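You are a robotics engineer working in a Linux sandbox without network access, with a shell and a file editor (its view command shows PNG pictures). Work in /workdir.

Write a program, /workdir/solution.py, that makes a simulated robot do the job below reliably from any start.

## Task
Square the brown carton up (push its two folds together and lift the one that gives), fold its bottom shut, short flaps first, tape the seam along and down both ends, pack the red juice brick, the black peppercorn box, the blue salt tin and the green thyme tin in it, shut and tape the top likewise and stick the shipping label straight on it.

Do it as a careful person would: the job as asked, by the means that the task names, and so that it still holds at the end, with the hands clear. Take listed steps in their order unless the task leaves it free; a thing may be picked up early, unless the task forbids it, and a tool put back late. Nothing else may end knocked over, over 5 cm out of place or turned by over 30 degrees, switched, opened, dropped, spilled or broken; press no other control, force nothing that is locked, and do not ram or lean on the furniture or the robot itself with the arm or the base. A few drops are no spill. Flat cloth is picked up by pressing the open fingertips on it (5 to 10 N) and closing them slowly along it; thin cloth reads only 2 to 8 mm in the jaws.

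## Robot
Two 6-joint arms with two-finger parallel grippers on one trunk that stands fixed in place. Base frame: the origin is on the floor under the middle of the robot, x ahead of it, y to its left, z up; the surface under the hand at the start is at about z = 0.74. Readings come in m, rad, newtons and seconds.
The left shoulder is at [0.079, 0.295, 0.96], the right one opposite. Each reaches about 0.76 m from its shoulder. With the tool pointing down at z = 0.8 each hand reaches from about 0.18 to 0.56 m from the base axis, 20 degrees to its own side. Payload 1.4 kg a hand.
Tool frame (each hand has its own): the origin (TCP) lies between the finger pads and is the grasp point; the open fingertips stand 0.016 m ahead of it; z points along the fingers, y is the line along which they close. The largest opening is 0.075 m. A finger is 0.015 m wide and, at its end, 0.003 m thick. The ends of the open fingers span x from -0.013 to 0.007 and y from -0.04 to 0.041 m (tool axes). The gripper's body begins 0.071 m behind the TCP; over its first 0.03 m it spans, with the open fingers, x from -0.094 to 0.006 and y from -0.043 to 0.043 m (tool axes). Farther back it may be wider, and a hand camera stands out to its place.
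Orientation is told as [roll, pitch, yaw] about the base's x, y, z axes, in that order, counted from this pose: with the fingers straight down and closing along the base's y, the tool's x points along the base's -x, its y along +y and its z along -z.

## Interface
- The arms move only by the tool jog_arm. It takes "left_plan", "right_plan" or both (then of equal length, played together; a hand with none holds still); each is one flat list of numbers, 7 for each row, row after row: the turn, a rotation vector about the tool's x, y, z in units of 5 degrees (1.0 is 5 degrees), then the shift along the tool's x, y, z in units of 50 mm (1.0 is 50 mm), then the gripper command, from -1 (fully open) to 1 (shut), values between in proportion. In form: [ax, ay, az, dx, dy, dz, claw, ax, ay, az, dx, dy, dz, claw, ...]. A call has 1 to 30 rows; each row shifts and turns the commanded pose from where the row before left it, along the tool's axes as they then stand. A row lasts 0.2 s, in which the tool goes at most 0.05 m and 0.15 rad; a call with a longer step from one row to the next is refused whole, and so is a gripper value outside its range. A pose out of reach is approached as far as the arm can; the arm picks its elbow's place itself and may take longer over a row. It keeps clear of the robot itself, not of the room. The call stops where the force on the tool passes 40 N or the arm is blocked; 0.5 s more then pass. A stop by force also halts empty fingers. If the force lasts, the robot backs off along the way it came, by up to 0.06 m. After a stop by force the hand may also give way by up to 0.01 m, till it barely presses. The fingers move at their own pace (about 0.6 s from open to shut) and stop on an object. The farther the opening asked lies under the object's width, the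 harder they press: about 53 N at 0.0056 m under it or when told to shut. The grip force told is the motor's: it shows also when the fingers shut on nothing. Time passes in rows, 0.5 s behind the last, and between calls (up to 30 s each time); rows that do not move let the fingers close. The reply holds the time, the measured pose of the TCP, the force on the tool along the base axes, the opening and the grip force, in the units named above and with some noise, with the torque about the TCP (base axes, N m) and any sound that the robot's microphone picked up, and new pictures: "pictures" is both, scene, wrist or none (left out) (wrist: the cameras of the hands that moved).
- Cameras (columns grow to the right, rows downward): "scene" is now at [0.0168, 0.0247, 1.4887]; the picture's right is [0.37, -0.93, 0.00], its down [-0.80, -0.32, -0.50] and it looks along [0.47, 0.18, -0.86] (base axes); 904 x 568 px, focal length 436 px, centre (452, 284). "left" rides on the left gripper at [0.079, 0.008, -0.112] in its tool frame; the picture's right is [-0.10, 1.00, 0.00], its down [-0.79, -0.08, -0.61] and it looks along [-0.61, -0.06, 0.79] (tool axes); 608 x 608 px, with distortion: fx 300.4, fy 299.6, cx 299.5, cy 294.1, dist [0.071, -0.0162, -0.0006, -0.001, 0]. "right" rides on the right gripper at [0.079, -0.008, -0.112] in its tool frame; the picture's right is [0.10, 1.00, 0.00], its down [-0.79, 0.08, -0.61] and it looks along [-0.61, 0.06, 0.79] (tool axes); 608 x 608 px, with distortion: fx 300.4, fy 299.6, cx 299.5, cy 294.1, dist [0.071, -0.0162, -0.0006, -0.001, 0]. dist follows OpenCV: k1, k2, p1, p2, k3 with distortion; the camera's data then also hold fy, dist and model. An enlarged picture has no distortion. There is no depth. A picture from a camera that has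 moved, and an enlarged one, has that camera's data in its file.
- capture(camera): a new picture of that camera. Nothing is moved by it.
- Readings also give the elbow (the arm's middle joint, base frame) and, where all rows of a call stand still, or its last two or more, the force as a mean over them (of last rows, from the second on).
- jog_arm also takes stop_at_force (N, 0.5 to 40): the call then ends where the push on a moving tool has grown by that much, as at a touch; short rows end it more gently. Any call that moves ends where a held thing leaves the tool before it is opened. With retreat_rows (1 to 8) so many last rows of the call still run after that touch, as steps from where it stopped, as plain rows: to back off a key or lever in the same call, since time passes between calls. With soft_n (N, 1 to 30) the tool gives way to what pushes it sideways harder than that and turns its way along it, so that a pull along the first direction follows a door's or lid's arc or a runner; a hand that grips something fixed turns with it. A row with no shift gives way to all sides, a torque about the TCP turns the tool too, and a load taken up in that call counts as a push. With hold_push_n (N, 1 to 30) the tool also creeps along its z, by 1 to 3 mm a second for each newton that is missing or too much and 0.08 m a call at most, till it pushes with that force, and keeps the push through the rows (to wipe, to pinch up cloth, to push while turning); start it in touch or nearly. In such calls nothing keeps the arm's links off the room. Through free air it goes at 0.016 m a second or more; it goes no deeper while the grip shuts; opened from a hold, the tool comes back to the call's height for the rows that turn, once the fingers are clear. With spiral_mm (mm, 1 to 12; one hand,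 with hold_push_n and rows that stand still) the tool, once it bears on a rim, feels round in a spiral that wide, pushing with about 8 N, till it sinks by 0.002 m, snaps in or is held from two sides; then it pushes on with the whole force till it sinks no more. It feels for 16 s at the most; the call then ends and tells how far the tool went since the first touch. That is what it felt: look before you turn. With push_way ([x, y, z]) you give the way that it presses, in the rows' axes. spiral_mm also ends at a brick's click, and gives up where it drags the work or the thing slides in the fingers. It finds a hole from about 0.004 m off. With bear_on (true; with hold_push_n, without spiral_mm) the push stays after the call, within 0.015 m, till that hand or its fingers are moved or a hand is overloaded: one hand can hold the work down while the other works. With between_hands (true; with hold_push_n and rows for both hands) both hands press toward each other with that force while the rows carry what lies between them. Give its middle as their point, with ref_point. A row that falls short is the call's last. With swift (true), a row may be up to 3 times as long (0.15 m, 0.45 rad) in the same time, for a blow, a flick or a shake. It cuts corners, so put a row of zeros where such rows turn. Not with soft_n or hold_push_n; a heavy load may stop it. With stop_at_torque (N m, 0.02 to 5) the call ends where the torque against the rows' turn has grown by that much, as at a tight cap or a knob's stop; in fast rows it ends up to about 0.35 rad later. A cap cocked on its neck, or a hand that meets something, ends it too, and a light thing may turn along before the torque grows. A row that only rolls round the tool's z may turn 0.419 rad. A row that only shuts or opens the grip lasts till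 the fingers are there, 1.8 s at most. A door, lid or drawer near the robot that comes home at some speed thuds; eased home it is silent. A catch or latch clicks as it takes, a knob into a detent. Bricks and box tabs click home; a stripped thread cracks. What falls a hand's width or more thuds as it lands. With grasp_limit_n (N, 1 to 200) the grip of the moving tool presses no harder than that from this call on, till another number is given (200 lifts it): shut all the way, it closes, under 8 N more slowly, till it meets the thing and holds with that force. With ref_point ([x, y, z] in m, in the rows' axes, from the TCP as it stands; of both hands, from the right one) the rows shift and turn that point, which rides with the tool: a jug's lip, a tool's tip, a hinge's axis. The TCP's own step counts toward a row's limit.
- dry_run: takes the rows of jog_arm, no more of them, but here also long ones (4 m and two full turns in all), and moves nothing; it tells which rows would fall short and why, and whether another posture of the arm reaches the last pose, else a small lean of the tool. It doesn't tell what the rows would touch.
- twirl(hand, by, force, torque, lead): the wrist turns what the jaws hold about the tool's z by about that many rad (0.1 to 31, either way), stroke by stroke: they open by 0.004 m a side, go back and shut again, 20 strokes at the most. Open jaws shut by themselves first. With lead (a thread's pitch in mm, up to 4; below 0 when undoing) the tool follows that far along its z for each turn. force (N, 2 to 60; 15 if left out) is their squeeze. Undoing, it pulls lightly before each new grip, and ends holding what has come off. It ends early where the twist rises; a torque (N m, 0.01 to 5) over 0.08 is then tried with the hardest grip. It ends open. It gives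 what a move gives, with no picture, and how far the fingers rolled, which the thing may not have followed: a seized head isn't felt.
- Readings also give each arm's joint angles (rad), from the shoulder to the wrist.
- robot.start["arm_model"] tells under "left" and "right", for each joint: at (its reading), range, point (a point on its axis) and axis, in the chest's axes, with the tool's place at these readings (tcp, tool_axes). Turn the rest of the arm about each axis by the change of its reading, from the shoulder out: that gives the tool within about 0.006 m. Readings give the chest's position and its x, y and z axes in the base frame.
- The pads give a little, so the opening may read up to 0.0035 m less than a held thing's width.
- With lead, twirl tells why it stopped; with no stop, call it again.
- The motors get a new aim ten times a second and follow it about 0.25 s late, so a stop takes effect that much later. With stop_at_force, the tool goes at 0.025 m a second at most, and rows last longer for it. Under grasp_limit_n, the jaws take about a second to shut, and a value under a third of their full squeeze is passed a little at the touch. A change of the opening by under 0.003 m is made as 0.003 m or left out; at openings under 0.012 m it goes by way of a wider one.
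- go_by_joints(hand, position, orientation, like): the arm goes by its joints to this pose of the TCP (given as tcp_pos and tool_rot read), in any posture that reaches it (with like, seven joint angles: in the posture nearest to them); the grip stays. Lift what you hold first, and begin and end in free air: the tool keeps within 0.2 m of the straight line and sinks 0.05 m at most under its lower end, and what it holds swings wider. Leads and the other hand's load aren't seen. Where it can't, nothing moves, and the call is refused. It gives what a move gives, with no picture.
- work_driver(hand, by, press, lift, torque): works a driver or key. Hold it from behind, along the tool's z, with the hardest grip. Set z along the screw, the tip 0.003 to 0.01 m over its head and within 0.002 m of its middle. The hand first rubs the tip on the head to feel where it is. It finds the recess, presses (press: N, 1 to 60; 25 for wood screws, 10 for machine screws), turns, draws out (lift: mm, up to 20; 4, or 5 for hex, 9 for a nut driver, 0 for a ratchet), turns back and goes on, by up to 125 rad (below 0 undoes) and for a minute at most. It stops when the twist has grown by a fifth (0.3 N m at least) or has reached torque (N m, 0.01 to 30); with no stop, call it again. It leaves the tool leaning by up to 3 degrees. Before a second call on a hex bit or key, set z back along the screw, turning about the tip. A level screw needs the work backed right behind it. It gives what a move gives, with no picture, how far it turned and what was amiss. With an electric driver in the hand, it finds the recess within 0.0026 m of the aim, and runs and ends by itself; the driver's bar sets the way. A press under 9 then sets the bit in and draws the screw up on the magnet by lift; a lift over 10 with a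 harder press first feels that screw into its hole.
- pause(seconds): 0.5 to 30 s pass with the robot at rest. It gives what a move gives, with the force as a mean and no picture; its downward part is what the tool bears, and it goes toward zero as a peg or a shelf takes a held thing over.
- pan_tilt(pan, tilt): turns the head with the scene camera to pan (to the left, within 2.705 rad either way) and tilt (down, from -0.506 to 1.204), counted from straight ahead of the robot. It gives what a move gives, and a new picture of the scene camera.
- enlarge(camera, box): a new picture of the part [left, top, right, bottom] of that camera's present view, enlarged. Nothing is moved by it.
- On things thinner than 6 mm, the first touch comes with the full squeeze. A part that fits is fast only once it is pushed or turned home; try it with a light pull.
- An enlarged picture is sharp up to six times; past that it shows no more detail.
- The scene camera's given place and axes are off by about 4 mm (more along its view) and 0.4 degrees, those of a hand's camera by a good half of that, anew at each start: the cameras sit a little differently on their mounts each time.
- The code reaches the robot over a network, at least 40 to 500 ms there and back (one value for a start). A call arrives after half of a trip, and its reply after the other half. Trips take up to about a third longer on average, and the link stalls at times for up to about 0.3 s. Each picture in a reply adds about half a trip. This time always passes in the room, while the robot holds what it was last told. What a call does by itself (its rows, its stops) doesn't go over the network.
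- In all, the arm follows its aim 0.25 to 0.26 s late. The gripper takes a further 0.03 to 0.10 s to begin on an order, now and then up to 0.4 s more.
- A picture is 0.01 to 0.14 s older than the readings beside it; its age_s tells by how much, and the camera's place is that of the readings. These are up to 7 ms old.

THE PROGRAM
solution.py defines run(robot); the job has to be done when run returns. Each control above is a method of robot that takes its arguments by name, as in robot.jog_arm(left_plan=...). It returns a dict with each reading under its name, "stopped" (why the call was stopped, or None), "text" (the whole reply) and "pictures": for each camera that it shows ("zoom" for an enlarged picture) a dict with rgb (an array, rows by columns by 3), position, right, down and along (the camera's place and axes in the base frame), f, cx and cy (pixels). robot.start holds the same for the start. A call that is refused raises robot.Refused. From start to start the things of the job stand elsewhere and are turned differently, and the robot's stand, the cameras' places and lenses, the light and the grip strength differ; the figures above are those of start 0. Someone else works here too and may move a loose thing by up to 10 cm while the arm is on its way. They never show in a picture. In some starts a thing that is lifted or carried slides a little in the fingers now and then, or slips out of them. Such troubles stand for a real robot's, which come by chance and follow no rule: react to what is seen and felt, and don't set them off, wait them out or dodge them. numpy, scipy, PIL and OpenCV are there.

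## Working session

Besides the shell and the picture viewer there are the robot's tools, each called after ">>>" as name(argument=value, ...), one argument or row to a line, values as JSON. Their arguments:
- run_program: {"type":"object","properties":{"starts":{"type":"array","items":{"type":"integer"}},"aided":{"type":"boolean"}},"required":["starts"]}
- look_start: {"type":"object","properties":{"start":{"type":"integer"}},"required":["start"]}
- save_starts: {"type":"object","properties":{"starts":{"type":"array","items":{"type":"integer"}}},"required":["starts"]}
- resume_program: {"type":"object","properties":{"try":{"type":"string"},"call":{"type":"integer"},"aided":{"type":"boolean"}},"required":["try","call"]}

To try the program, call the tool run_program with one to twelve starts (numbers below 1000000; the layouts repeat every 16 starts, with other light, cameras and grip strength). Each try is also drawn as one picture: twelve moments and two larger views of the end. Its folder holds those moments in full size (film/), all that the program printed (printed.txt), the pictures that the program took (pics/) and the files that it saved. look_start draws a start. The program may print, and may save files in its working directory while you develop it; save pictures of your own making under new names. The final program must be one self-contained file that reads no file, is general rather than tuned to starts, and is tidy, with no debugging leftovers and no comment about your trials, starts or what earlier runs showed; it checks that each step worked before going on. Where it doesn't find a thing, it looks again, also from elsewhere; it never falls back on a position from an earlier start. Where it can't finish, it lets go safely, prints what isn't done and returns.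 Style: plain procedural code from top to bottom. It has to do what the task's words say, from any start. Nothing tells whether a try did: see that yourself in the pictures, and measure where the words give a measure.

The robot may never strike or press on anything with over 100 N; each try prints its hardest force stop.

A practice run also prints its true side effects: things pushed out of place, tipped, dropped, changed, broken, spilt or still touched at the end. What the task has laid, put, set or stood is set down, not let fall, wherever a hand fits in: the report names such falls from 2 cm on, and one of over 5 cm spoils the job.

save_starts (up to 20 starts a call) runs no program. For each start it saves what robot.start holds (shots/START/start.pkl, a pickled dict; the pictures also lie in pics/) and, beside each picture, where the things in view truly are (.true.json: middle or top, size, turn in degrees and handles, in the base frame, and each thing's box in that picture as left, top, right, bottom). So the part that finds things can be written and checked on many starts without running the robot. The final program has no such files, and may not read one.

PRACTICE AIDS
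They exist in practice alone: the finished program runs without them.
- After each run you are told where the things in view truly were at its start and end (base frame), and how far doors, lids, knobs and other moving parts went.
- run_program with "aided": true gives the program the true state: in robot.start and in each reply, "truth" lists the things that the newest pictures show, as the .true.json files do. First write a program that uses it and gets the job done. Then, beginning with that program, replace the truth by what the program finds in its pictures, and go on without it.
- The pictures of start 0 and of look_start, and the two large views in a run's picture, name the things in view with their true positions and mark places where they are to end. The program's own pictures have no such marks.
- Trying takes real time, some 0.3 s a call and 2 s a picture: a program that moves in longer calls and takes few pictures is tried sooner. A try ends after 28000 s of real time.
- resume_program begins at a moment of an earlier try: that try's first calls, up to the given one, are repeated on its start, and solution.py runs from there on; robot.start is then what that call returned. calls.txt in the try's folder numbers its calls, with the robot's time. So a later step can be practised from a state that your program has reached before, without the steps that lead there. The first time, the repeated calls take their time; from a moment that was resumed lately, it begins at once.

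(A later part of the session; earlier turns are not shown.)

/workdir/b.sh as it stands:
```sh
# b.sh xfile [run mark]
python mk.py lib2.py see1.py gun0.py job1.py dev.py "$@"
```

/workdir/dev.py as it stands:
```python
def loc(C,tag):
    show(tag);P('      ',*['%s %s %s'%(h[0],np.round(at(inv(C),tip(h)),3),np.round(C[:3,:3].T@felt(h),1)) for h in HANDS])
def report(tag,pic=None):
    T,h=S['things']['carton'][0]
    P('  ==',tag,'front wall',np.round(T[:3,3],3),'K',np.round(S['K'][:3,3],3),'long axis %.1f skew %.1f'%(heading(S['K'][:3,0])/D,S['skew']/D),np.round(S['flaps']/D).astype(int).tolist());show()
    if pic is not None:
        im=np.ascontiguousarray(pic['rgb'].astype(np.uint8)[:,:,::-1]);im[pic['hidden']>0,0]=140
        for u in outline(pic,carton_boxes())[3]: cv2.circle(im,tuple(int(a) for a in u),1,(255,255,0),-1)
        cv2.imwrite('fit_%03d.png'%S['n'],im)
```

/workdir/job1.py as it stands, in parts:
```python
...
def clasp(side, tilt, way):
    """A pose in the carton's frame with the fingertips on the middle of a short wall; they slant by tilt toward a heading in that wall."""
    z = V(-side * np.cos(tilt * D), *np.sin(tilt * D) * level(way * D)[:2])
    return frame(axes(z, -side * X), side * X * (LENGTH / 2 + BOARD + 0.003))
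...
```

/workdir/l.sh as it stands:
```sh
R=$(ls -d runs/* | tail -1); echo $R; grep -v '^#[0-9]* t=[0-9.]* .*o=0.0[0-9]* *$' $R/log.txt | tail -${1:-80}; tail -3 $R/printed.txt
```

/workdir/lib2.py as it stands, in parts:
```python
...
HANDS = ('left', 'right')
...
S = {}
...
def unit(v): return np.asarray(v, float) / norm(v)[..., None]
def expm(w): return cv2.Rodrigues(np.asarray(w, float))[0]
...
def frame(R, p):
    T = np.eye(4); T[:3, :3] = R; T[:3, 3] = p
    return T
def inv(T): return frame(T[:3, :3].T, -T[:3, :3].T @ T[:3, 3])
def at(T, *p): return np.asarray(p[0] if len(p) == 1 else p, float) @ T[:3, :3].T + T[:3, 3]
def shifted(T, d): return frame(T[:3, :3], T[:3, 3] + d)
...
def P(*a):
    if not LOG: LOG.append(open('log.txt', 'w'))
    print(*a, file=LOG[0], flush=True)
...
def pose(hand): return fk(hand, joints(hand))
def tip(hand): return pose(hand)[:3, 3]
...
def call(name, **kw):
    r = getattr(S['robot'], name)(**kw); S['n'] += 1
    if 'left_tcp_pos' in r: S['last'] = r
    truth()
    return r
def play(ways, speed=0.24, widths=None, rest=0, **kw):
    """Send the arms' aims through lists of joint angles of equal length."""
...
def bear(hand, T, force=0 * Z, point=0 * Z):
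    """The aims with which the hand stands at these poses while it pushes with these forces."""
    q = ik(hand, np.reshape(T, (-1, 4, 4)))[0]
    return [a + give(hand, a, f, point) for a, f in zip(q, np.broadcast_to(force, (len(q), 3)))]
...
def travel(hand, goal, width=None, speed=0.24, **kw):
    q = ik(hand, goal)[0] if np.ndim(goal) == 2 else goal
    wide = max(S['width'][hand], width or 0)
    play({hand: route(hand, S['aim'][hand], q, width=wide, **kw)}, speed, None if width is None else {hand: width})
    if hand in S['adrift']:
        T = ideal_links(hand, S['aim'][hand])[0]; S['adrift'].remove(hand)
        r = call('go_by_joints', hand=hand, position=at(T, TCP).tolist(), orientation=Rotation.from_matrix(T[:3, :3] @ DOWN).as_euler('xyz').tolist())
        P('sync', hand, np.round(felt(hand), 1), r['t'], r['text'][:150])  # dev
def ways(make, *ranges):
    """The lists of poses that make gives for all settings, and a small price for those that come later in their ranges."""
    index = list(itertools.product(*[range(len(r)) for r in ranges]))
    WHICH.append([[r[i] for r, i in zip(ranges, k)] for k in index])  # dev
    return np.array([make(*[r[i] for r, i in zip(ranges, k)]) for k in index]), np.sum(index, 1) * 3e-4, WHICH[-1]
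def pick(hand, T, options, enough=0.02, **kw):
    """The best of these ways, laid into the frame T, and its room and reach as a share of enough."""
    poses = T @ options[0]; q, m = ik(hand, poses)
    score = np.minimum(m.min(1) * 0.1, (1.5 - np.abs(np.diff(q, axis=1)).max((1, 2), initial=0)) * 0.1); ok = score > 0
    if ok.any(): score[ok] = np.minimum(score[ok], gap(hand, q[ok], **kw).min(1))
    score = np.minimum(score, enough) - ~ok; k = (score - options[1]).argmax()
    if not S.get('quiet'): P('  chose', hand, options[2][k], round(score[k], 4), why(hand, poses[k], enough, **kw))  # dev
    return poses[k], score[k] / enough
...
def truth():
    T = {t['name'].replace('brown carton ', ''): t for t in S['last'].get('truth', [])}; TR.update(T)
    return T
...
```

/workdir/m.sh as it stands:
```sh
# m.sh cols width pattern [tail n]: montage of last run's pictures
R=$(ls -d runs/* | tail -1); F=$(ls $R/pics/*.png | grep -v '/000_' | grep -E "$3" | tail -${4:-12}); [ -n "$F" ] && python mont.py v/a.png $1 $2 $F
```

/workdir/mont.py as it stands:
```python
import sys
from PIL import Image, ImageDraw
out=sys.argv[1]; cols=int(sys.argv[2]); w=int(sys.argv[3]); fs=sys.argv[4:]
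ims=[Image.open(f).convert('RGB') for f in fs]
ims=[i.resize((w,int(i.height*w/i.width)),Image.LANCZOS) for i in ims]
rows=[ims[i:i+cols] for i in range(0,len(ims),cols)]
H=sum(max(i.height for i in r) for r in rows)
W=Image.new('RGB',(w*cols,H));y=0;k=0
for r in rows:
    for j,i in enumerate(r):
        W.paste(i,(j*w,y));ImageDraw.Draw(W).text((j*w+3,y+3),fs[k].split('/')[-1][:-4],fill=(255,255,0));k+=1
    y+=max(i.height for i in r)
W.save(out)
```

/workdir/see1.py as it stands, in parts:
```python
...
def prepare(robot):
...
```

```bash
cd /workdir && cat > x9.py <<'E'
def run(robot):
    st=prepare(robot);force=7;w=0.06
    K=S['K'];A=[0,0,0,10,18,21,24,26,28,30,32,35,40,50]
    path=[frame(expm(K[:3,0]*a*D)@K[:3,:3],K[:3,3]+z*Z) for a,z in zip(A,[0,0,0.04,0.07]+[0.085]*20)];g={}
    for hand,s in zip(HANDS,(1,-1)):
        o=ways(lambda way:[shifted(clasp(s,20,way),s*X*d+Y*0.02) for d in [0.025]+[0]*(len(A)-1)],range(90,160,10))
        g[hand]=pick(hand,np.array(path),o,width=w,skip=['carton','arm'])[0]
    L,R=g['left'],g['right']
    def move(k,f,speed):
        n=unit(R[k][:3,3]-L[k][:3,3])*f
        play({'left':bear('left',L[k],n),'right':bear('right',R[k],-n)},speed)
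    def say(k):
        T=truth();E=inv(path[k]);P('  ',A[k],'t %.1f'%S['last']['t'],*['%s %s'%(n[:5],np.round(at(E,T[n]['centre'])*1e3)) for n in ('brown carton','left wall','right wall') if n in T],T.get('left wall',{}).get('now'),
          *['%s %s z%s ft%s'%(h[0],np.round(at(E,tip(h))*1e3),np.round(E[:3,:3]@pose(h)[:3,2],2),S['last'][h+'_ft_force']) for h in HANDS])
        return abs(at(E,T['brown carton']['centre'])[1])<0.12
    travel('left',L[0],w);travel('right',R[0],w);move(1,1,0.05);move(1,force,0.05);call('capture',camera='scene');say(1)
    for k in range(2,len(A)):
        move(k,force,0.04)
        if A[k] in (21,26,30,35): call('capture',camera='right')
        call('capture',camera='scene')
        if not say(k): break
E
sh b.sh x9.py 040 squared
```

```text
runs/040_start6 call 135
```

>>> resume_program(
  try="040_start6",
  call=135,
  aided=true,
)

```text
start 6: the program ran to its end; ended at 238 s after 31 calls; force stops 0; side effects: none; picture: runs/048_start6/film.png
truly, at the start (base frame, m): brown carton middle [0.505, 0.1, 0.742], turned -90.0 degrees; red juice brick middle [0.398, 0.269, 0.758], turned 2.0 degrees; brown carton inside top [0.458, 0.1, 0.818], turned -90.0 degrees; black peppercorn box middle [0.41, 0.37, 0.755], turned 0.0 degrees; blue salt tin middle [0.594, 0.443, 0.76], turned -133.0 degrees; green thyme tin middle [0.488, 0.39, 0.759], turned -179.0 degrees; shipping label middle [0.65, 0.3, 0.815], turned -90.0 degrees; brown carton back bottom flap middle [0.414, -0.05, 0.751], turned to 0.0 degrees (shut 90.0, open 0.0); brown carton front bottom flap middle [0.414, 0.1, 0.742], turned to 0.0 degrees (shut 90.0, open 0.0); brown carton left bottom flap middle [0.418, 0.13, 0.748], turned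 to 0.0 degrees (shut 90.0, open 0.0); brown carton right bottom flap middle [0.418, -0.08, 0.744], turned to -0.0 degrees (shut 90.0, open 0.0); brown carton back wall middle [0.505, -0.05, 0.751], turned to 178.0 degrees (shut 90.0, open 0.0); brown carton left wall middle [0.505, 0.13, 0.748], turned to 2.0 degrees (shut 90.0, open 0.0); brown carton back top flap middle [0.596, -0.05, 0.751], turned to 0.0 degrees (shut 90.0, open 0.0); brown carton left top flap middle [0.592, 0.13, 0.748], turned to 0.0 degrees (shut 90.0, open 0.0); brown carton front top flap middle [0.596, 0.1, 0.742], turned to 0.0 degrees (shut 90.0, open 0.0)
truly, at the end (base frame, m): brown carton middle [0.471, 0.089, 0.742], turned -86.0 degrees; red juice brick middle [0.398, 0.269, 0.758], turned 2.0 degrees; brown carton inside top [0.424, 0.086, 0.818], turned -86.0 degrees; black peppercorn box middle [0.41, 0.37, 0.755], turned 0.0 degrees; blue salt tin middle [0.594, 0.443, 0.76], turned -133.0 degrees; green thyme tin middle [0.488, 0.39, 0.759], turned -179.0 degrees; shipping label middle [0.65, 0.3, 0.815], turned -90.0 degrees; brown carton back wall middle [0.473, 0.054, 0.891], turned to 103.8 degrees (shut 90.0, open 0.0); brown carton back top flap middle [0.564, 0.06, 0.891], turned to 0.1 degrees (shut 90.0, open 0.0); brown carton right wall middle [0.478, -0.035, 0.816], turned to 76.2 degrees (shut 90.0, open 0.0); brown carton left wall middle [0.465, 0.178, 0.817], turned to 76.2 degrees (shut 90.0, open 0.0); brown carton left top flap middle [0.552, 0.184, 0.817], turned to 0.0 degrees (shut 90.0, open 0.0); brown carton right top flap middle [0.566, -0.029, 0.816], turned to 0.2 degrees (shut 90.0, open 0.0); brown carton right bottom flap middle [0.391,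 -0.041, 0.816], turned to -0.5 degrees (shut 90.0, open 0.0); brown carton back bottom flap middle [0.391, 0.049, 0.916], turned to -40.7 degrees (shut 90.0, open 0.0); brown carton left bottom flap middle [0.378, 0.173, 0.817], turned to 0.0 degrees (shut 90.0, open 0.0)
truly, parts that move: brown carton back bottom flap turns from 90 (shut) to 0 (open) degrees: 0 at the start, -41.2 to 0 on the way, -40.7 at the end; brown carton front bottom flap turns from 90 (shut) to 0 (open) degrees: 0 at the start, 0 to 0.1 on the way, 0.1 at the end; brown carton left bottom flap turns from 90 (shut) to 0 (open) degrees: 0 at the start, 0 to 0 on the way, 0 at the end; brown carton right bottom flap turns from 90 (shut) to 0 (open) degrees: -0 at the start, -0.5 to -0 on the way, -0.5 at the end; brown carton back wall turns from 90 (shut) to 0 (open) degrees: 178 at the start, 84.5 to 178 on the way, 103.8 at the end; brown carton left wall turns from 90 (shut) to 0 (open) degrees: 2 at the start, 2 to 95.5 on the way, 76.2 at the end; brown carton back top flap turns from 90 (shut) to 0 (open) degrees: 0 at the start, 0 to 0.1 on the way, 0.1 at the end; brown carton left top flap turns from 90 (shut) to 0 (open) degrees: 0 at the start, 0 to 0 on the way, 0 at the end
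```

```bash
cd /workdir && sh l.sh 110 | cut -c1-260; sh m.sh 4 390 right
```

```text
runs/048_start6
  chose left [120] 0.0139 {'reach': ((0.14), 13, [0.1, 1.1, 0.9, 1.4, -1.2, -1.1])}
  chose right [110] 0.0046 {'reach': ((0.08), 13, [0.1, 0.7, 1.9, -0.2, 1.2, 2.0]), 'red tape gun': ((0.005), 0)}
   0 t 219.5 brown [  1. -76.  -1.] left  [107.   1.  -3.] right [-107.    1.   -0.] 89.5 l [109.  17.  -3.] z[-0.95 -0.16  0.28] ft[-2.6, 1.9, 1.9] r [-108.   23.   -3.] z[ 0.94 -0.11  0.31] ft[-2.3, -4.9, 1.3]
   0 t 221.7 brown [  1. -83.  -2.] left  [107.  -3.  -3.] right [-107.   -9.   -0.] 91.1 l [109.  13.  -4.] z[-0.95 -0.16  0.28] ft[3.9, 4.9, -3.9] r [-108.   14.   -2.] z[ 0.94 -0.12  0.31] ft[2.1, -3.4, -6.9]
   10 t 223.8 brown [  0. -87.  -2.] left  [107.  -8.  -4.] right [-107.  -12.    1.] 90.5 l [109.   9.  -3.] z[-0.94 -0.17  0.28] ft[-4.1, 1.6, -2.2] r [-108.   11.   -2.] z[ 0.94 -0.13  0.32] ft[-1.0, -5.3, -2.5]
   18 t 225.4 brown [  1. -86.   0.] left  [107.  -4.  -1.] right [-106.  -14.    2.] 92.4 l [110.  14.  -1.] z[-0.94 -0.17  0.29] ft[6.8, 8.9, -3.2] r [-107.    9.   -0.] z[ 0.94 -0.13  0.32] ft[2.5, -3.6, -5.0]
   21 t 227.1 brown [  2. -82.   2.] left  [107.   5.  -2.] right [-106.  -14.    4.] 94.3 l [109.  22.  -2.] z[-0.94 -0.17  0.29] ft[0.6, 5.8, 0.7] r [-107.    9.    1.] z[ 0.94 -0.13  0.32] ft[-5.2, -4.0, -1.1]
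   24 t 228.9 brown [  2. -83.   2.] left  [107.   6.  -4.] right [-106.  -17.    5.] 95.1 l [109.  23.  -3.] z[-0.94 -0.16  0.29] ft[-6.8, 2.2, 0.4] r [-107.    7.    1.] z[ 0.94 -0.13  0.32] ft[-0.7, -4.2, -4.2]
   26 t 230.1 brown [  2. -82.   2.] left  [107.   6.  -4.] right [-106.  -16.    5.] 95.2 l [109.  24.  -4.] z[-0.95 -0.15  0.29] ft[-6.3, 2.0, 0.2] r [-107.    7.    1.] z[ 0.94 -0.13  0.32] ft[-3.1, -4.3, -3.5]
   28 t 231.7 brown [  2. -82.   2.] left  [106.   7.  -3.] right [-106.  -17.    5.] 95.5 l [109.  25.  -3.] z[-0.94 -0.16  0.29] ft[0.4, 6.0, 0.7] r [-107.    6.    1.] z[ 0.94 -0.13  0.32] ft[-1.5, -5.2, -3.1]
   30 t 232.9 brown [  2. -82.   2.] left  [106.   6.  -5.] right [-106.  -18.    6.] 95.4 l [108.  24.  -5.] z[-0.94 -0.16  0.29] ft[-7.0, 1.3, 0.9] r [-107.    5.    2.] z[ 0.94 -0.14  0.33] ft[-4.8, -4.9, -1.6]
   32 t 234.5 brown [  2. -81.   3.] left  [106.   7.  -5.] right [-106.  -16.    7.] 95.2 l [108.  25.  -5.] z[-0.94 -0.16  0.29] ft[0.9, 5.0, 0.3] r [-107.    7.    2.] z[ 0.94 -0.14  0.33] ft[0.8, -6.5, -2.4]
   35 t 236.0 brown [  1. -89.   7.] left  [107.  -8.   2.] right [-107.  -17.    8.] 91.7 l [109.  24.  -4.] z[-0.94 -0.16  0.29] ft[-4.8, 2.7, 0.9] r [-108.    6.    3.] z[ 0.94 -0.13  0.33] ft[-1.8, -6.6, -2.6]
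   40 t 237.9 brown [  45. -143.   81.] left  [134. -94.  22.] right [-78. -75.  46.] 76.2 l [93. 22. -9.] z[-0.95 -0.18  0.26] ft[-10.2, -5.1, 1.2] r [-98.  11.  -6.] z[ 0.95 -0.13  0.29] ft[1.8, -0.5, -2.5]
```

View /workdir/v/a.png

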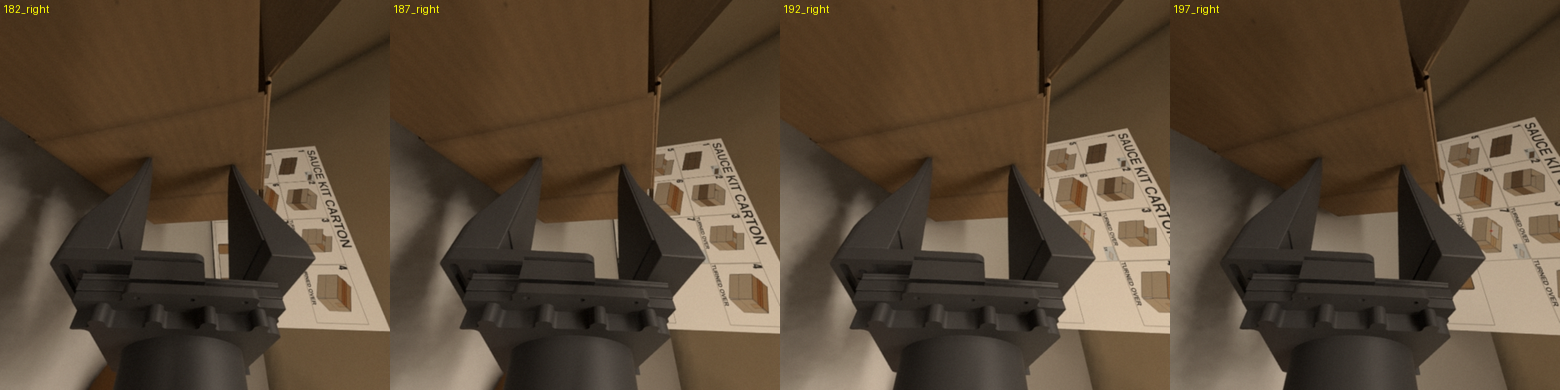

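```bash
cd /workdir && wc -l *.py && cat lib2.py
```

```text
    19 body.py
     9 dev.py
    30 dv.py
    14 gun0.py
   106 job1.py
   118 job1_old.py
    36 kin.py
   174 lib0.py
   265 lib1.py
   327 lib2.py
     7 mk.py
    34 mock.py
    13 mont.py
   147 see1.py
   626 solution.py
    18 t1.py
    24 t2.py
    17 t3.py
    25 t4.py
    35 t5.py
    21 t6.py
    13 t7.py
    10 tab.py
    37 x1.py
    47 x2.py
    11 x3.py
    24 x4.py
    31 x5.py
    22 x6.py
    33 x7.py
     8 x8.py
    21 x9.py
  2322 total
import numpy as np, cv2, itertools, pickle, re
from scipy.spatial.transform import Rotation
np.set_printoptions(suppress=True, precision=4, linewidth=200)
HANDS = ('left', 'right')
OTHER = {'left': 'right', 'right': 'left'}
TABLE = 0.74
D = np.pi / 180
S = {}
class Failed(Exception): pass
def V(*a): return np.array(a, float)
X, Y, Z = np.eye(3)
DOWN = np.diag([-1., 1., -1.])
def norm(v): return np.linalg.norm(v, axis=-1)
def unit(v): return np.asarray(v, float) / norm(v)[..., None]
def expm(w): return cv2.Rodrigues(np.asarray(w, float))[0]
def logm(R): return Rotation.from_matrix(R).as_rotvec()
def rx(a): return expm(X * a)
def ry(a): return expm(Y * a)
def rz(a): return expm(Z * a)
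def wrap(a): return (a + np.pi) % (2 * np.pi) - np.pi
def heading(v): return np.arctan2(v[1], v[0])
def level(a): return V(np.cos(a), np.sin(a), 0)
def axes(z, x):
    z = unit(z); x = unit(np.asarray(x, float) - np.dot(x, z) * z)
    return np.column_stack([x, np.cross(z, x), z])
def frame(R, p):
    T = np.eye(4); T[:3, :3] = R; T[:3, 3] = p
    return T
def inv(T): return frame(T[:3, :3].T, -T[:3, :3].T @ T[:3, 3])
def at(T, *p): return np.asarray(p[0] if len(p) == 1 else p, float) @ T[:3, :3].T + T[:3, 3]
def shifted(T, d): return frame(T[:3, :3], T[:3, 3] + d)
def between(a, b, t): return frame(a[:3, :3] @ expm(logm(a[:3, :3].T @ b[:3, :3]) * t), a[:3, 3] + (b[:3, 3] - a[:3, 3]) * t)
# ---- the arms; a pose is the frame of the fingertips
BASE = {'left': V(0.06, 0.3, 0.96), 'right': V(0.06, -0.3, 0.96)}
UPPER, FORE, FORE_BEND, LINK = 0.264, np.hypot(0.245, 0.06), np.arctan2(0.06, 0.245), 0.074
TCP = V(0, 0, -0.016)
WRIST = V(-0.044, 0, -0.1823)
LOW = V(-2.58, -1.535, 0.035, -1.535, -1.535, -2.059)
HIGH = V(2.58, 2.059, 3.054, 1.535, 1.535, 2.059)
STIFF = V(80, 80, 80, 10, 10, 10)
SAG = 0.12
S['fix'] = {h: np.zeros(24) for h in HANDS}
def dot(a, b): return np.sum(a * b, -1)
def ideal_joints(hand, T):
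    T = np.asarray(T); x, z = T[..., :3, 0], T[..., :3, 2]
    w = T[..., :3, 3] + T[..., :3, :3] @ WRIST - BASE[hand]
    turn = np.arctan2(w[..., 1], w[..., 0])
    out = np.stack([np.cos(turn), np.sin(turn), 0 * turn], -1)
    swing = np.arcsin(np.clip(dot(z, np.cross(Z, out)), -1, 1))
    dip = np.arctan2(-z[..., 2], dot(z, out))
    r, h = dot(w, out) - 0.02 - LINK * np.cos(dip), w[..., 2] + LINK * np.sin(dip)
    d = np.hypot(r, h)
    bend = np.arccos(np.clip((d * d - UPPER ** 2 - FORE ** 2) / (2 * UPPER * FORE), -1, 1))
    shoulder = np.arctan2(r, h) - np.arctan2(FORE * np.sin(bend), UPPER + FORE * np.cos(bend))
    x0 = -np.sin(dip)[..., None] * out - np.cos(dip)[..., None] * Z
    q = np.stack([turn, shoulder, bend + FORE_BEND, wrap(dip + np.pi / 2 - shoulder - bend - FORE_BEND), swing, np.arctan2(dot(np.cross(x0, x), z), dot(x0, x))], -1)
    return q, d
def ideal_links(hand, q):
    q = np.asarray(q, float)[..., None]; c, s = np.cos, np.sin
    out = c(q[..., 0, :]) * X + s(q[..., 0, :]) * Y
    lean = lambda a: s(a) * out + c(a) * Z
    a = q[..., 1, :] + q[..., 2, :]; b = a + q[..., 3, :]
    shoulder = BASE[hand] + 0.02 * out
    elbow = shoulder + UPPER * lean(q[..., 1, :])
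    f = elbow + FORE * lean(a - FORE_BEND); w = f + LINK * lean(b)
    z = lean(b) * c(q[..., 4, :]) + np.cross(Z, out) * s(q[..., 4, :]); x0 = lean(b + np.pi / 2)
    x = x0 * c(q[..., 5, :]) + np.cross(z, x0) * s(q[..., 5, :])
    T = np.zeros(q.shape[:-2] + (4, 4)); T[..., 3, 3] = 1
    T[..., :3, :3] = np.stack([x, np.cross(z, x), z], -1); T[..., :3, 3] = w - T[..., :3, :3] @ WRIST
    balls = [shoulder + (elbow - shoulder) * t for t in (0.5, 0.75, 1)] + [f - t * lean(a) for t in (0.22, 0.16, 0.11, 0.055, 0)] + [w - 0.062 * x0, (w + f) / 2 - 0.03 * x0]
    return T, np.stack(balls, -2)
ARM_RADII = V(0.04, 0.04, 0.048, 0.048, 0.042, 0.038, 0.036, 0.04, 0.042, 0.03)
def nudge(x): return frame(expm(x[:3]), x[3:])
def slack(q, fix):
    """How far the joints truly stand from their readings: a fixed part and the sag under the arm's weight."""
    a = q[..., 1] + q[..., 2]; b = a + q[..., 3]
    wrist = 1.1 * np.sin(b); elbow = wrist + 4.4 * np.sin(a - FORE_BEND)
    load = np.stack([0 * a, elbow + 7.8 * np.sin(q[..., 1]), elbow, wrist, 0.43 * np.cos(b) * np.sin(q[..., 4]), 0 * a], -1)
    return fix[:6] + (SAG + fix[6:12]) * load / STIFF
def seat(hand, fix): return shifted(nudge(fix[12:18]), BASE[hand] - expm(fix[12:15]) @ BASE[hand])
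def links(hand, q, fix=None):
    """True poses for joint readings, and the middles of the balls that cover the arm."""
    fix = S['fix'][hand] if fix is None else fix; q = np.asarray(q, float)
    T, arm = ideal_links(hand, q + slack(q, fix)); B = seat(hand, fix)
    return B @ T, at(B, arm)
def fk(hand, q): return links(hand, q)[0]
def ik(hand, T):
    """Joint readings for true poses, and how far (rad) they keep from the arm's limits."""
    q, d = ideal_joints(hand, inv(seat(hand, S['fix'][hand])) @ np.asarray(T)); q = q - slack(q - slack(q, S['fix'][hand]), S['fix'][hand])
    return q, np.minimum(np.minimum(q - LOW, HIGH - q).min(-1), (UPPER + FORE - d) * 10)
FINGER = np.array([(0.002, 0.001, -0.003, 0.003), (-0.008, 0.001, -0.003, 0.003), (0.001, 0.002, -0.016, 0.004), (-0.014, 0.002, -0.016, 0.004), (0, 0.003, -0.031, 0.005), (-0.022, 0.003, -0.031, 0.005),
                   (-0.002, 0.007, -0.051, 0.008), (-0.02, 0.007, -0.051, 0.008), (-0.038, 0.007, -0.051, 0.008), (-0.006, 0.014, -0.076, 0.014), (-0.04, 0.014, -0.076, 0.014), (-0.078, 0.012, -0.079, 0.013)])
PALM = np.array([(-0.044, 0, -0.182, 0.033), (-0.044, 0, -0.146, 0.031), (0.085, 0, -0.138, 0.025), (0.055, 0, -0.143, 0.013), (0.033, 0, -0.145, 0.012), (0.01, 0, -0.147, 0.012)]
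                + [(x, y, -0.103, 0.017) for x in (-0.078, -0.044, -0.01) for y in (-0.028, 0, 0.028)])
def hand_balls(width, held=None):
    one = FINGER + V(0, width / 2, 0, 0)
    return np.vstack([np.stack([one, one * V(1, -1, 1, 1)], 1).reshape(-1, 4), PALM] + ([] if held is None else [held]))
def balls(hand, q, width=None):
    T, arm = links(hand, q)
    b = hand_balls(S['width'][hand] if width is None else width, S['held'][hand])
    return np.concatenate([b[:, :3] @ np.swapaxes(T[..., :3, :3], -1, -2) + T[..., None, :3, 3], arm], -2), np.r_[b[:, 3], ARM_RADII]
def box(T, *size): return T, V(*size) / 2
def box_gap(b, P):
    d = np.abs((P - b[0][..., None, :3, 3]) @ b[0][..., :3, :3]) - b[1]
    return norm(np.maximum(d, 0)) + np.minimum(d.max(-1), 0)
def gap(hand, q, width=None, touch=(), skip=(), tips=16, other=None, carton=None):
    """The least room (m) round the arm. The fingertips may touch the things in touch; those in skip don't count."""
    P, r = balls(hand, q, width); least = np.full(P.shape[:-2], 1.0)
    for name, boxes in {**S['things'], **({'carton': carton} if carton else {})}.items():
        if name in skip: continue
        k = tips if name in touch else 0
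        for b in boxes: least = np.minimum(least, (box_gap(b, P[..., k:, :]) - r[k:]).min(-1))
    if 'arm' not in skip:
        O, o = balls(OTHER[hand], np.reshape([joints(OTHER[hand]), S['aim'][OTHER[hand]]] if other is None else other, (-1, 6))); O, o = O.reshape(-1, 3), np.tile(o, len(O))
        d2 = dot(P, P)[..., None] + dot(O, O) - 2 * P @ O.T
        least = np.minimum(least, (np.sqrt(np.maximum(d2, 0)) - r[:, None] - o).min((-1, -2)) - 0.005)
    n = len(r) - len(ARM_RADII)
    own = norm(P[..., :n, None, :] - np.concatenate([P[..., n:n + 3, :], np.broadcast_to(BASE[hand], P[..., :1, :].shape)], -2)[..., None, :, :]) - r[:n, None] - 0.05
    return np.minimum(least, own.min((-1, -2)))
def jacobian(hand, q, point=V(0, 0, 0)):
    T = fk(hand, q + 1e-4 * np.vstack([np.zeros(6), np.eye(6)]))
    p = T[:, :3, 3] + T[:, :3, :3] @ point
    return np.hstack([p[1:] - p[0], logm(T[1:, :3, :3] @ T[0, :3, :3].T)]).T / 1e-4
def give(hand, q, force, point=V(0, 0, 0)):
    """How far the soft joints yield while the hand pushes with this force."""
    return jacobian(hand, q, point)[:3].T @ force / STIFF
def felt(hand, point=V(0, 0, 0)):
    q = joints(hand)
    return np.linalg.lstsq(jacobian(hand, q, point)[:3].T / STIFF[:, None], S['aim'][hand] - q, rcond=None)[0]
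# ---- calls
LOG = []
def P(*a):
    if not LOG: LOG.append(open('log.txt', 'w'))
    print(*a, file=LOG[0], flush=True)
def reading(hand):
    r = S['last']; R = Rotation.from_euler('xyz', r[hand + '_tool_rot']).as_matrix() @ DOWN
    return frame(R, r[hand + '_tcp_pos'] - R @ TCP)
def pose(hand): return fk(hand, joints(hand))
def tip(hand): return pose(hand)[:3, 3]
def joints(hand): return ideal_joints(hand, reading(hand))[0]
def opening(hand): return S['last'][hand + '_opening']
def begin(robot):
    S.update(robot=robot, last=robot.start, n=0, adrift=set(), held={h: None for h in HANDS}, rng=np.random.default_rng(0))
    S['aim'] = {h: joints(h) for h in HANDS}
    S['width'] = {h: min(opening(h), 0.075) for h in HANDS}
    S['things'] = {'table': [box(frame(np.eye(3), (0.5, 0, TABLE - 0.1)), 3, 3, 0.2)], 'plate': [box(frame(np.eye(3), (0, 0, 0.87)), 0.314, 0.82, 0.05)],
                   'mast': [box(frame(np.eye(3), (-0.04, 0, 1.25)), 0.08, 0.08, 0.7)]}
def call(name, **kw):
    r = getattr(S['robot'], name)(**kw); S['n'] += 1
    if 'left_tcp_pos' in r: S['last'] = r
    truth()
    return r
def play(ways, speed=0.24, widths=None, rest=0, **kw):
    """Send the arms' aims through lists of joint angles of equal length."""
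    S['width'].update(widths or {})
    ways = {h: np.vstack([S['aim'][h], np.clip(w, LOW + V(0, 0, 0.4, 0, 0, 0) + 0.02, HIGH - 0.02)]) for h, w in ways.items()}
    n = len(next(iter(ways.values()))); fine = np.linspace(0, n - 1, 8 * n - 7)
    along = lambda w, t: np.stack([np.interp(t, np.arange(n), c) for c in w.T], -1)
    cost = np.full(len(fine) - 1, 1e-6)
    for h, w in ways.items():
        Q = along(w, fine); T = fk(h, Q)
        turn = norm(logm(np.swapaxes(T[:-1, :3, :3], 1, 2) @ T[1:, :3, :3]))
        cost = np.max([cost, norm(np.diff(T[:, :3, 3] + T[:, :3, :3] @ TCP, axis=0)) / 0.2 / speed, turn / min(0.14, speed * 1.2), np.abs(np.diff(Q, axis=0)).max(1) / 0.2], 0)
    total = np.r_[0, np.cumsum(cost)]
    times = np.r_[np.interp(np.linspace(0, total[-1], int(np.ceil(total[-1] * 1.03)) + 1), total, fine), [n - 1] * rest]
    ways = {h: along(w, times) for h, w in ways.items()}
    for i in range(0, len(times) - 1, 30):
        plans = {}
        for h, w in ways.items():
            T = ideal_links(h, w[i:i + 31])[0] @ frame(np.eye(3), TCP); step = np.linalg.inv(T[:-1]) @ T[1:]
            claw = np.full(len(step), np.clip(1 - S['width'][h] / 0.0375, -1, 1))
            plans[h + '_plan'] = np.column_stack([logm(step[:, :3, :3]) / (5 * D), step[:, :3, 3] / 0.05, claw]).ravel().tolist()
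        r = call('jog_arm', **plans, **kw)
        for h, w in ways.items(): S['aim'][h] = w[i:i + 31][-1]
        extra = [l for l in r['text'].split('\n') if not l.startswith(('t:', 'left_', 'right_', 'chest', 'head', 'stops so far', 'left joints', 'right joints'))]
        P('#%d t=%.1f' % (S['n'], r['t']), ' | '.join('%s p=%s F=%s o=%.4f' % (h[0], tip(h), np.round(felt(h), 1), opening(h)) for h in ways), *extra)
        if r['stopped'] or 'out of reach' in r['text']:
            P('!!', r['stopped'])
            for h in HANDS if r['stopped'] else ways: S['aim'][h] = joints(h); S['adrift'].add(h)
            P('   ft', *[S['last'][h + '_ft_force'] for h in HANDS])  # dev
            if 'left the tool' in r['text'] and all(S['held'][h] is None for h in ways):
                row = min(i + int(re.search(r'row (\d+)', r['stopped'])[1]), len(times) - 1)
                return play({h: w[row:] for h, w in ways.items()}, speed, **kw)
            raise Failed(r['stopped'] or 'out of reach')
    return r
def line(hand, poses, start=None, step=0.012):
    """Joint angles along straight lines through the poses."""
    way, a = [], fk(hand, S['aim'][hand]) if start is None else start
    for b in poses:
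        n = int(max(norm(b[:3, 3] - a[:3, 3]) / step, norm(logm(a[:3, :3].T @ b[:3, :3])) / 0.08)) + 1
        way += [between(a, b, (k + 1) / n) for k in range(n)]; a = b
    q, m = ik(hand, way)
    if m.min() < 0: P('UNREACHABLE', hand, q[m.argmin()], m.min())
    return q
def go(hand, *poses, speed=0.1, width=None, **kw):
    return play({hand: line(hand, poses)}, speed, None if width is None else {hand: width}, **kw)
def jaws(hand, width, **kw): return play({hand: [S['aim'][hand]]}, widths={hand: width}, **kw)
def bear(hand, T, force=0 * Z, point=0 * Z):
    """The aims with which the hand stands at these poses while it pushes with these forces."""
    q = ik(hand, np.reshape(T, (-1, 4, 4)))[0]
    return [a + give(hand, a, f, point) for a, f in zip(q, np.broadcast_to(force, (len(q), 3)))]
def push(hand, T, force, speed=0.06, point=0 * Z, **kw): return play({hand: bear(hand, T, force, point)}, speed, **kw)
def servo(hand, T, times=2, speed=0.06, limit=15):
    """Go to a pose, making up for what the joints lag, with no more than this force."""
    goal = ik(hand, T)[0]; off = S['aim'][hand] - joints(hand)
    for i in range(times):
        if i: off = S['aim'][hand] - goal + 0.9 * (goal - joints(hand))
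        force = norm(np.linalg.lstsq(jacobian(hand, goal)[:3].T / STIFF[:, None], off, rcond=None)[0])
        play({hand: [goal + off * min(1, limit / (force + 1e-9))]}, speed)
def route(hand, a, b, room=0.025, **kw):
    """A free way through joint space from a to b; near its ends it may be as tight as they are."""
    ends = gap(hand, np.array([a, b]), **kw); rng = S['rng']
    def free(u, v):
        Q = np.linspace(u, v, int(np.abs(u - v).max() / 0.04) + 2)
        need = np.minimum(room, np.minimum(ends[0] - 0.002 + 0.05 * norm(Q - a), ends[1] - 0.002 + 0.05 * norm(Q - b)))
        return (gap(hand, Q, **kw) >= need).all()
    if free(a, b): return [b]
    trees = [[(a, None)], [(b, None)]]
    def trace(node): return [] if node is None else trace(node[1]) + [node[0]]
    for k in range(3000):
        one, two = trees[k % 2], trees[1 - k % 2]
        goal = np.clip(a + (b - a) * rng.random() + rng.normal(size=6) * rng.choice([0.2, 0.5, 1.0]) + V(0, -0.2, 0, 0, 0, 0), LOW + V(0.1, 0.8, 0.7, 0.1, 0.3, 0.1), HIGH - V(0.1, 0.1, 0.3, 0.1, 0.3, 0.1))
        near = min(one, key=lambda n: norm(n[0] - goal)); q = near[0] + (goal - near[0]) * min(1, 0.5 / norm(goal - near[0]))
        if not free(near[0], q): continue
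        one.append((q, near)); meet = min(two, key=lambda n: norm(n[0] - q))
        if free(q, meet[0]):
            way = trace(one[-1]) + trace(meet)[::-1]; way = way[::-1] if k % 2 else way
            for _ in range(30):
                way = [p for u, v in zip(way, way[1:]) for p in ([u, (u + v) / 2] if len(way) < 6 else [u])] + [b]
                i, j = sorted(rng.choice(len(way), 2, replace=False))
                if j > i + 1 and free(way[i], way[j]): way = way[:i + 1] + way[j:]
            return way[1:]
    raise Failed('no free way for the %s hand' % hand)
def travel(hand, goal, width=None, speed=0.24, **kw):
    q = ik(hand, goal)[0] if np.ndim(goal) == 2 else goal
    wide = max(S['width'][hand], width or 0)
    play({hand: route(hand, S['aim'][hand], q, width=wide, **kw)}, speed, None if width is None else {hand: width})
    if hand in S['adrift']:
        T = ideal_links(hand, S['aim'][hand])[0]; S['adrift'].remove(hand)
        r = call('go_by_joints', hand=hand, position=at(T, TCP).tolist(), orientation=Rotation.from_matrix(T[:3, :3] @ DOWN).as_euler('xyz').tolist())
        P('sync', hand, np.round(felt(hand), 1), r['t'], r['text'][:150])  # dev
def ways(make, *ranges):
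    """The lists of poses that make gives for all settings, and a small price for those that come later in their ranges."""
    index = list(itertools.product(*[range(len(r)) for r in ranges]))
    WHICH.append([[r[i] for r, i in zip(ranges, k)] for k in index])  # dev
    return np.array([make(*[r[i] for r, i in zip(ranges, k)]) for k in index]), np.sum(index, 1) * 3e-4, WHICH[-1]
def pick(hand, T, options, enough=0.02, **kw):
    """The best of these ways, laid into the frame T, and its room and reach as a share of enough."""
    poses = T @ options[0]; q, m = ik(hand, poses)
    score = np.minimum(m.min(1) * 0.1, (1.5 - np.abs(np.diff(q, axis=1)).max((1, 2), initial=0)) * 0.1); ok = score > 0
    if ok.any(): score[ok] = np.minimum(score[ok], gap(hand, q[ok], **kw).min(1))
    score = np.minimum(score, enough) - ~ok; k = (score - options[1]).argmax()
    if not S.get('quiet'): P('  chose', hand, options[2][k], round(score[k], 4), why(hand, poses[k], enough, **kw))  # dev
    return poses[k], score[k] / enough
def tool(lean, toward, camera, *p):
    """A pose with the fingers tilted from straight down toward a heading, and the camera so far round from that heading, in degrees."""
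    return frame(aim_axes(lean * D, toward * D, (toward + camera) * D), p[0] if len(p) == 1 else p)
def place(x, y, turn): return frame(rz(turn), V(x, y, TABLE))
GRID = np.array(list(itertools.product(np.linspace(-1, 1, 7), np.linspace(-1, 1, 5), [0])))
def clearance(boxes, skip=()):
    """The least room between these boards and the other things."""
    P = np.vstack([at(T, GRID * half) for T, half in boxes])
    return min(box_gap(b, P).min() for name, others in S['things'].items() if name not in ('table', 'carton', *skip) for b in others)
def inside(P):
    """How far these points keep from the table's edges."""
    return (S['top'][1][:2] - np.abs(at(inv(S['top'][0]), P)[..., :2])).min()
def search(rate, choices, prices):
    """The choice with the best rating less its price; a rating is 1 at most."""
    best = -np.inf, None; S['quiet'] = True
    for k in np.argsort(prices):
        if 1 - prices[k] <= best[0]: break
        worst = 1
        for r in rate(choices[k]):
            worst = min(worst, r)
            if worst - prices[k] <= best[0]: break
        else: best = worst - prices[k], choices[k], worst
    S['quiet'] = False; P('  search', np.round(best[2], 2), 'price %.2f' % (best[2] - best[0]))
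    return best[1:]
def aim_axes(lean, toward, camera):
    """Fingers tilted by lean from straight down toward a heading, with the camera on the side of another heading."""
    return expm(level(toward - np.pi / 2) * lean) @ rz(camera + np.pi) @ DOWN
PARK = V(0, -0.35, 1.5, 1.25, 0, 0)
def project(pic, Pt):
    Pt = np.asarray(Pt, float) - pic['position']
    z = Pt @ pic['along']; x = Pt @ pic['right'] / z; y = Pt @ pic['down'] / z
    if 'dist' in pic:
        k1, k2, p1, p2, k3 = pic['dist']; r2 = x * x + y * y; g = 1 + k1 * r2 + k2 * r2 * r2
        x, y = x * g + 2 * p1 * x * y + p2 * (r2 + 2 * x * x), y * g + p1 * (r2 + 2 * y * y) + 2 * p2 * x * y
    return np.stack([pic['cx'] + pic['f'] * x, pic['cy'] + pic.get('fy', pic['f']) * y], -1)
# ---- practice only
WHICH = []
def why(hand, poses, enough, skip=(), force=None, **kw):
    q, m = ik(hand, np.array(poses)); names = list(S['things']) + ['arm']; out = {'reach': (round(m.min(), 2), int(m.argmin()), np.round(q[m.argmin()], 1).tolist())} if m.min() < enough * 10 else {}
    for n in names + ['self']:
        g = gap(hand, q, skip=[k for k in names if k != n or k in skip], **kw)
        if g.min() < enough: out[n] = (round(g.min(), 3), int(g.argmin()))
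    return str(out).replace('np.float64', '')
TR = {}
def truth():
    T = {t['name'].replace('brown carton ', ''): t for t in S['last'].get('truth', [])}; TR.update(T)
    return T
def show(tag=''):
    T = truth(); c = T.get('brown carton')
    P('   T', tag, (c['centre'], c['yaw'], c['tilt']) if c else None, ' '.join('%s:%.0f' % (''.join(w[0] for w in n.split()), t['now']) for n, t in sorted(T.items()) if abs(t.get('now', 0)) > 2 and n not in ('back wall',)))
def snap(tag=''):
    r = call('capture', camera='scene'); show(tag); return r
def zoom(camera, point, half=100):
    r = call('capture', camera=camera); u = project(r['pictures'][camera], point); h, w = r['pictures'][camera]['rgb'].shape[:2]
    u = np.clip(u, half, (w - half, h - half))
    return call('enlarge', camera=camera, box=[int(u[0] - half), int(u[1] - half), int(u[0] + half), int(u[1] + half)])
def true_frame(name): return frame(rz(TR[name]['yaw'] * D), TR[name]['centre'])
def true_things():
    truth()
    for n, t in TR.items():
        if 'size' in t and 'centre' in t and n not in ('brown carton', 'shipping label'): S['things'][n] = [box(true_frame(n), *t['size'])]
    if 'red tape gun' in TR:
        G = true_frame('red tape gun')
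        S['things']['red tape gun'] = [box(G @ frame(np.eye(3), c), *s) for c, s in (((0.0345, 0.0075, 0), (0.11, 0.11, 0.058)), ((0.12, -0.03, 0), (0.07, 0.065, 0.058)), ((-0.09, -0.017, 0), (0.13, 0.024, 0.034)))]
MARKS = {}
def mark(name):
    MARKS[name] = pickle.dumps(({k: v for k, v in S.items() if k not in ('robot', 'last')}, TR)); P('MARK', name, S['n'])
    pickle.dump(MARKS, open('marks.pkl', 'wb'))
def restore():
    import base64, zlib
    if 'STATE' not in globals(): return None
    s, t = pickle.loads(zlib.decompress(base64.b64decode(STATE[1]))); S.update(s); TR.update(t)
    return STATE[0]
```

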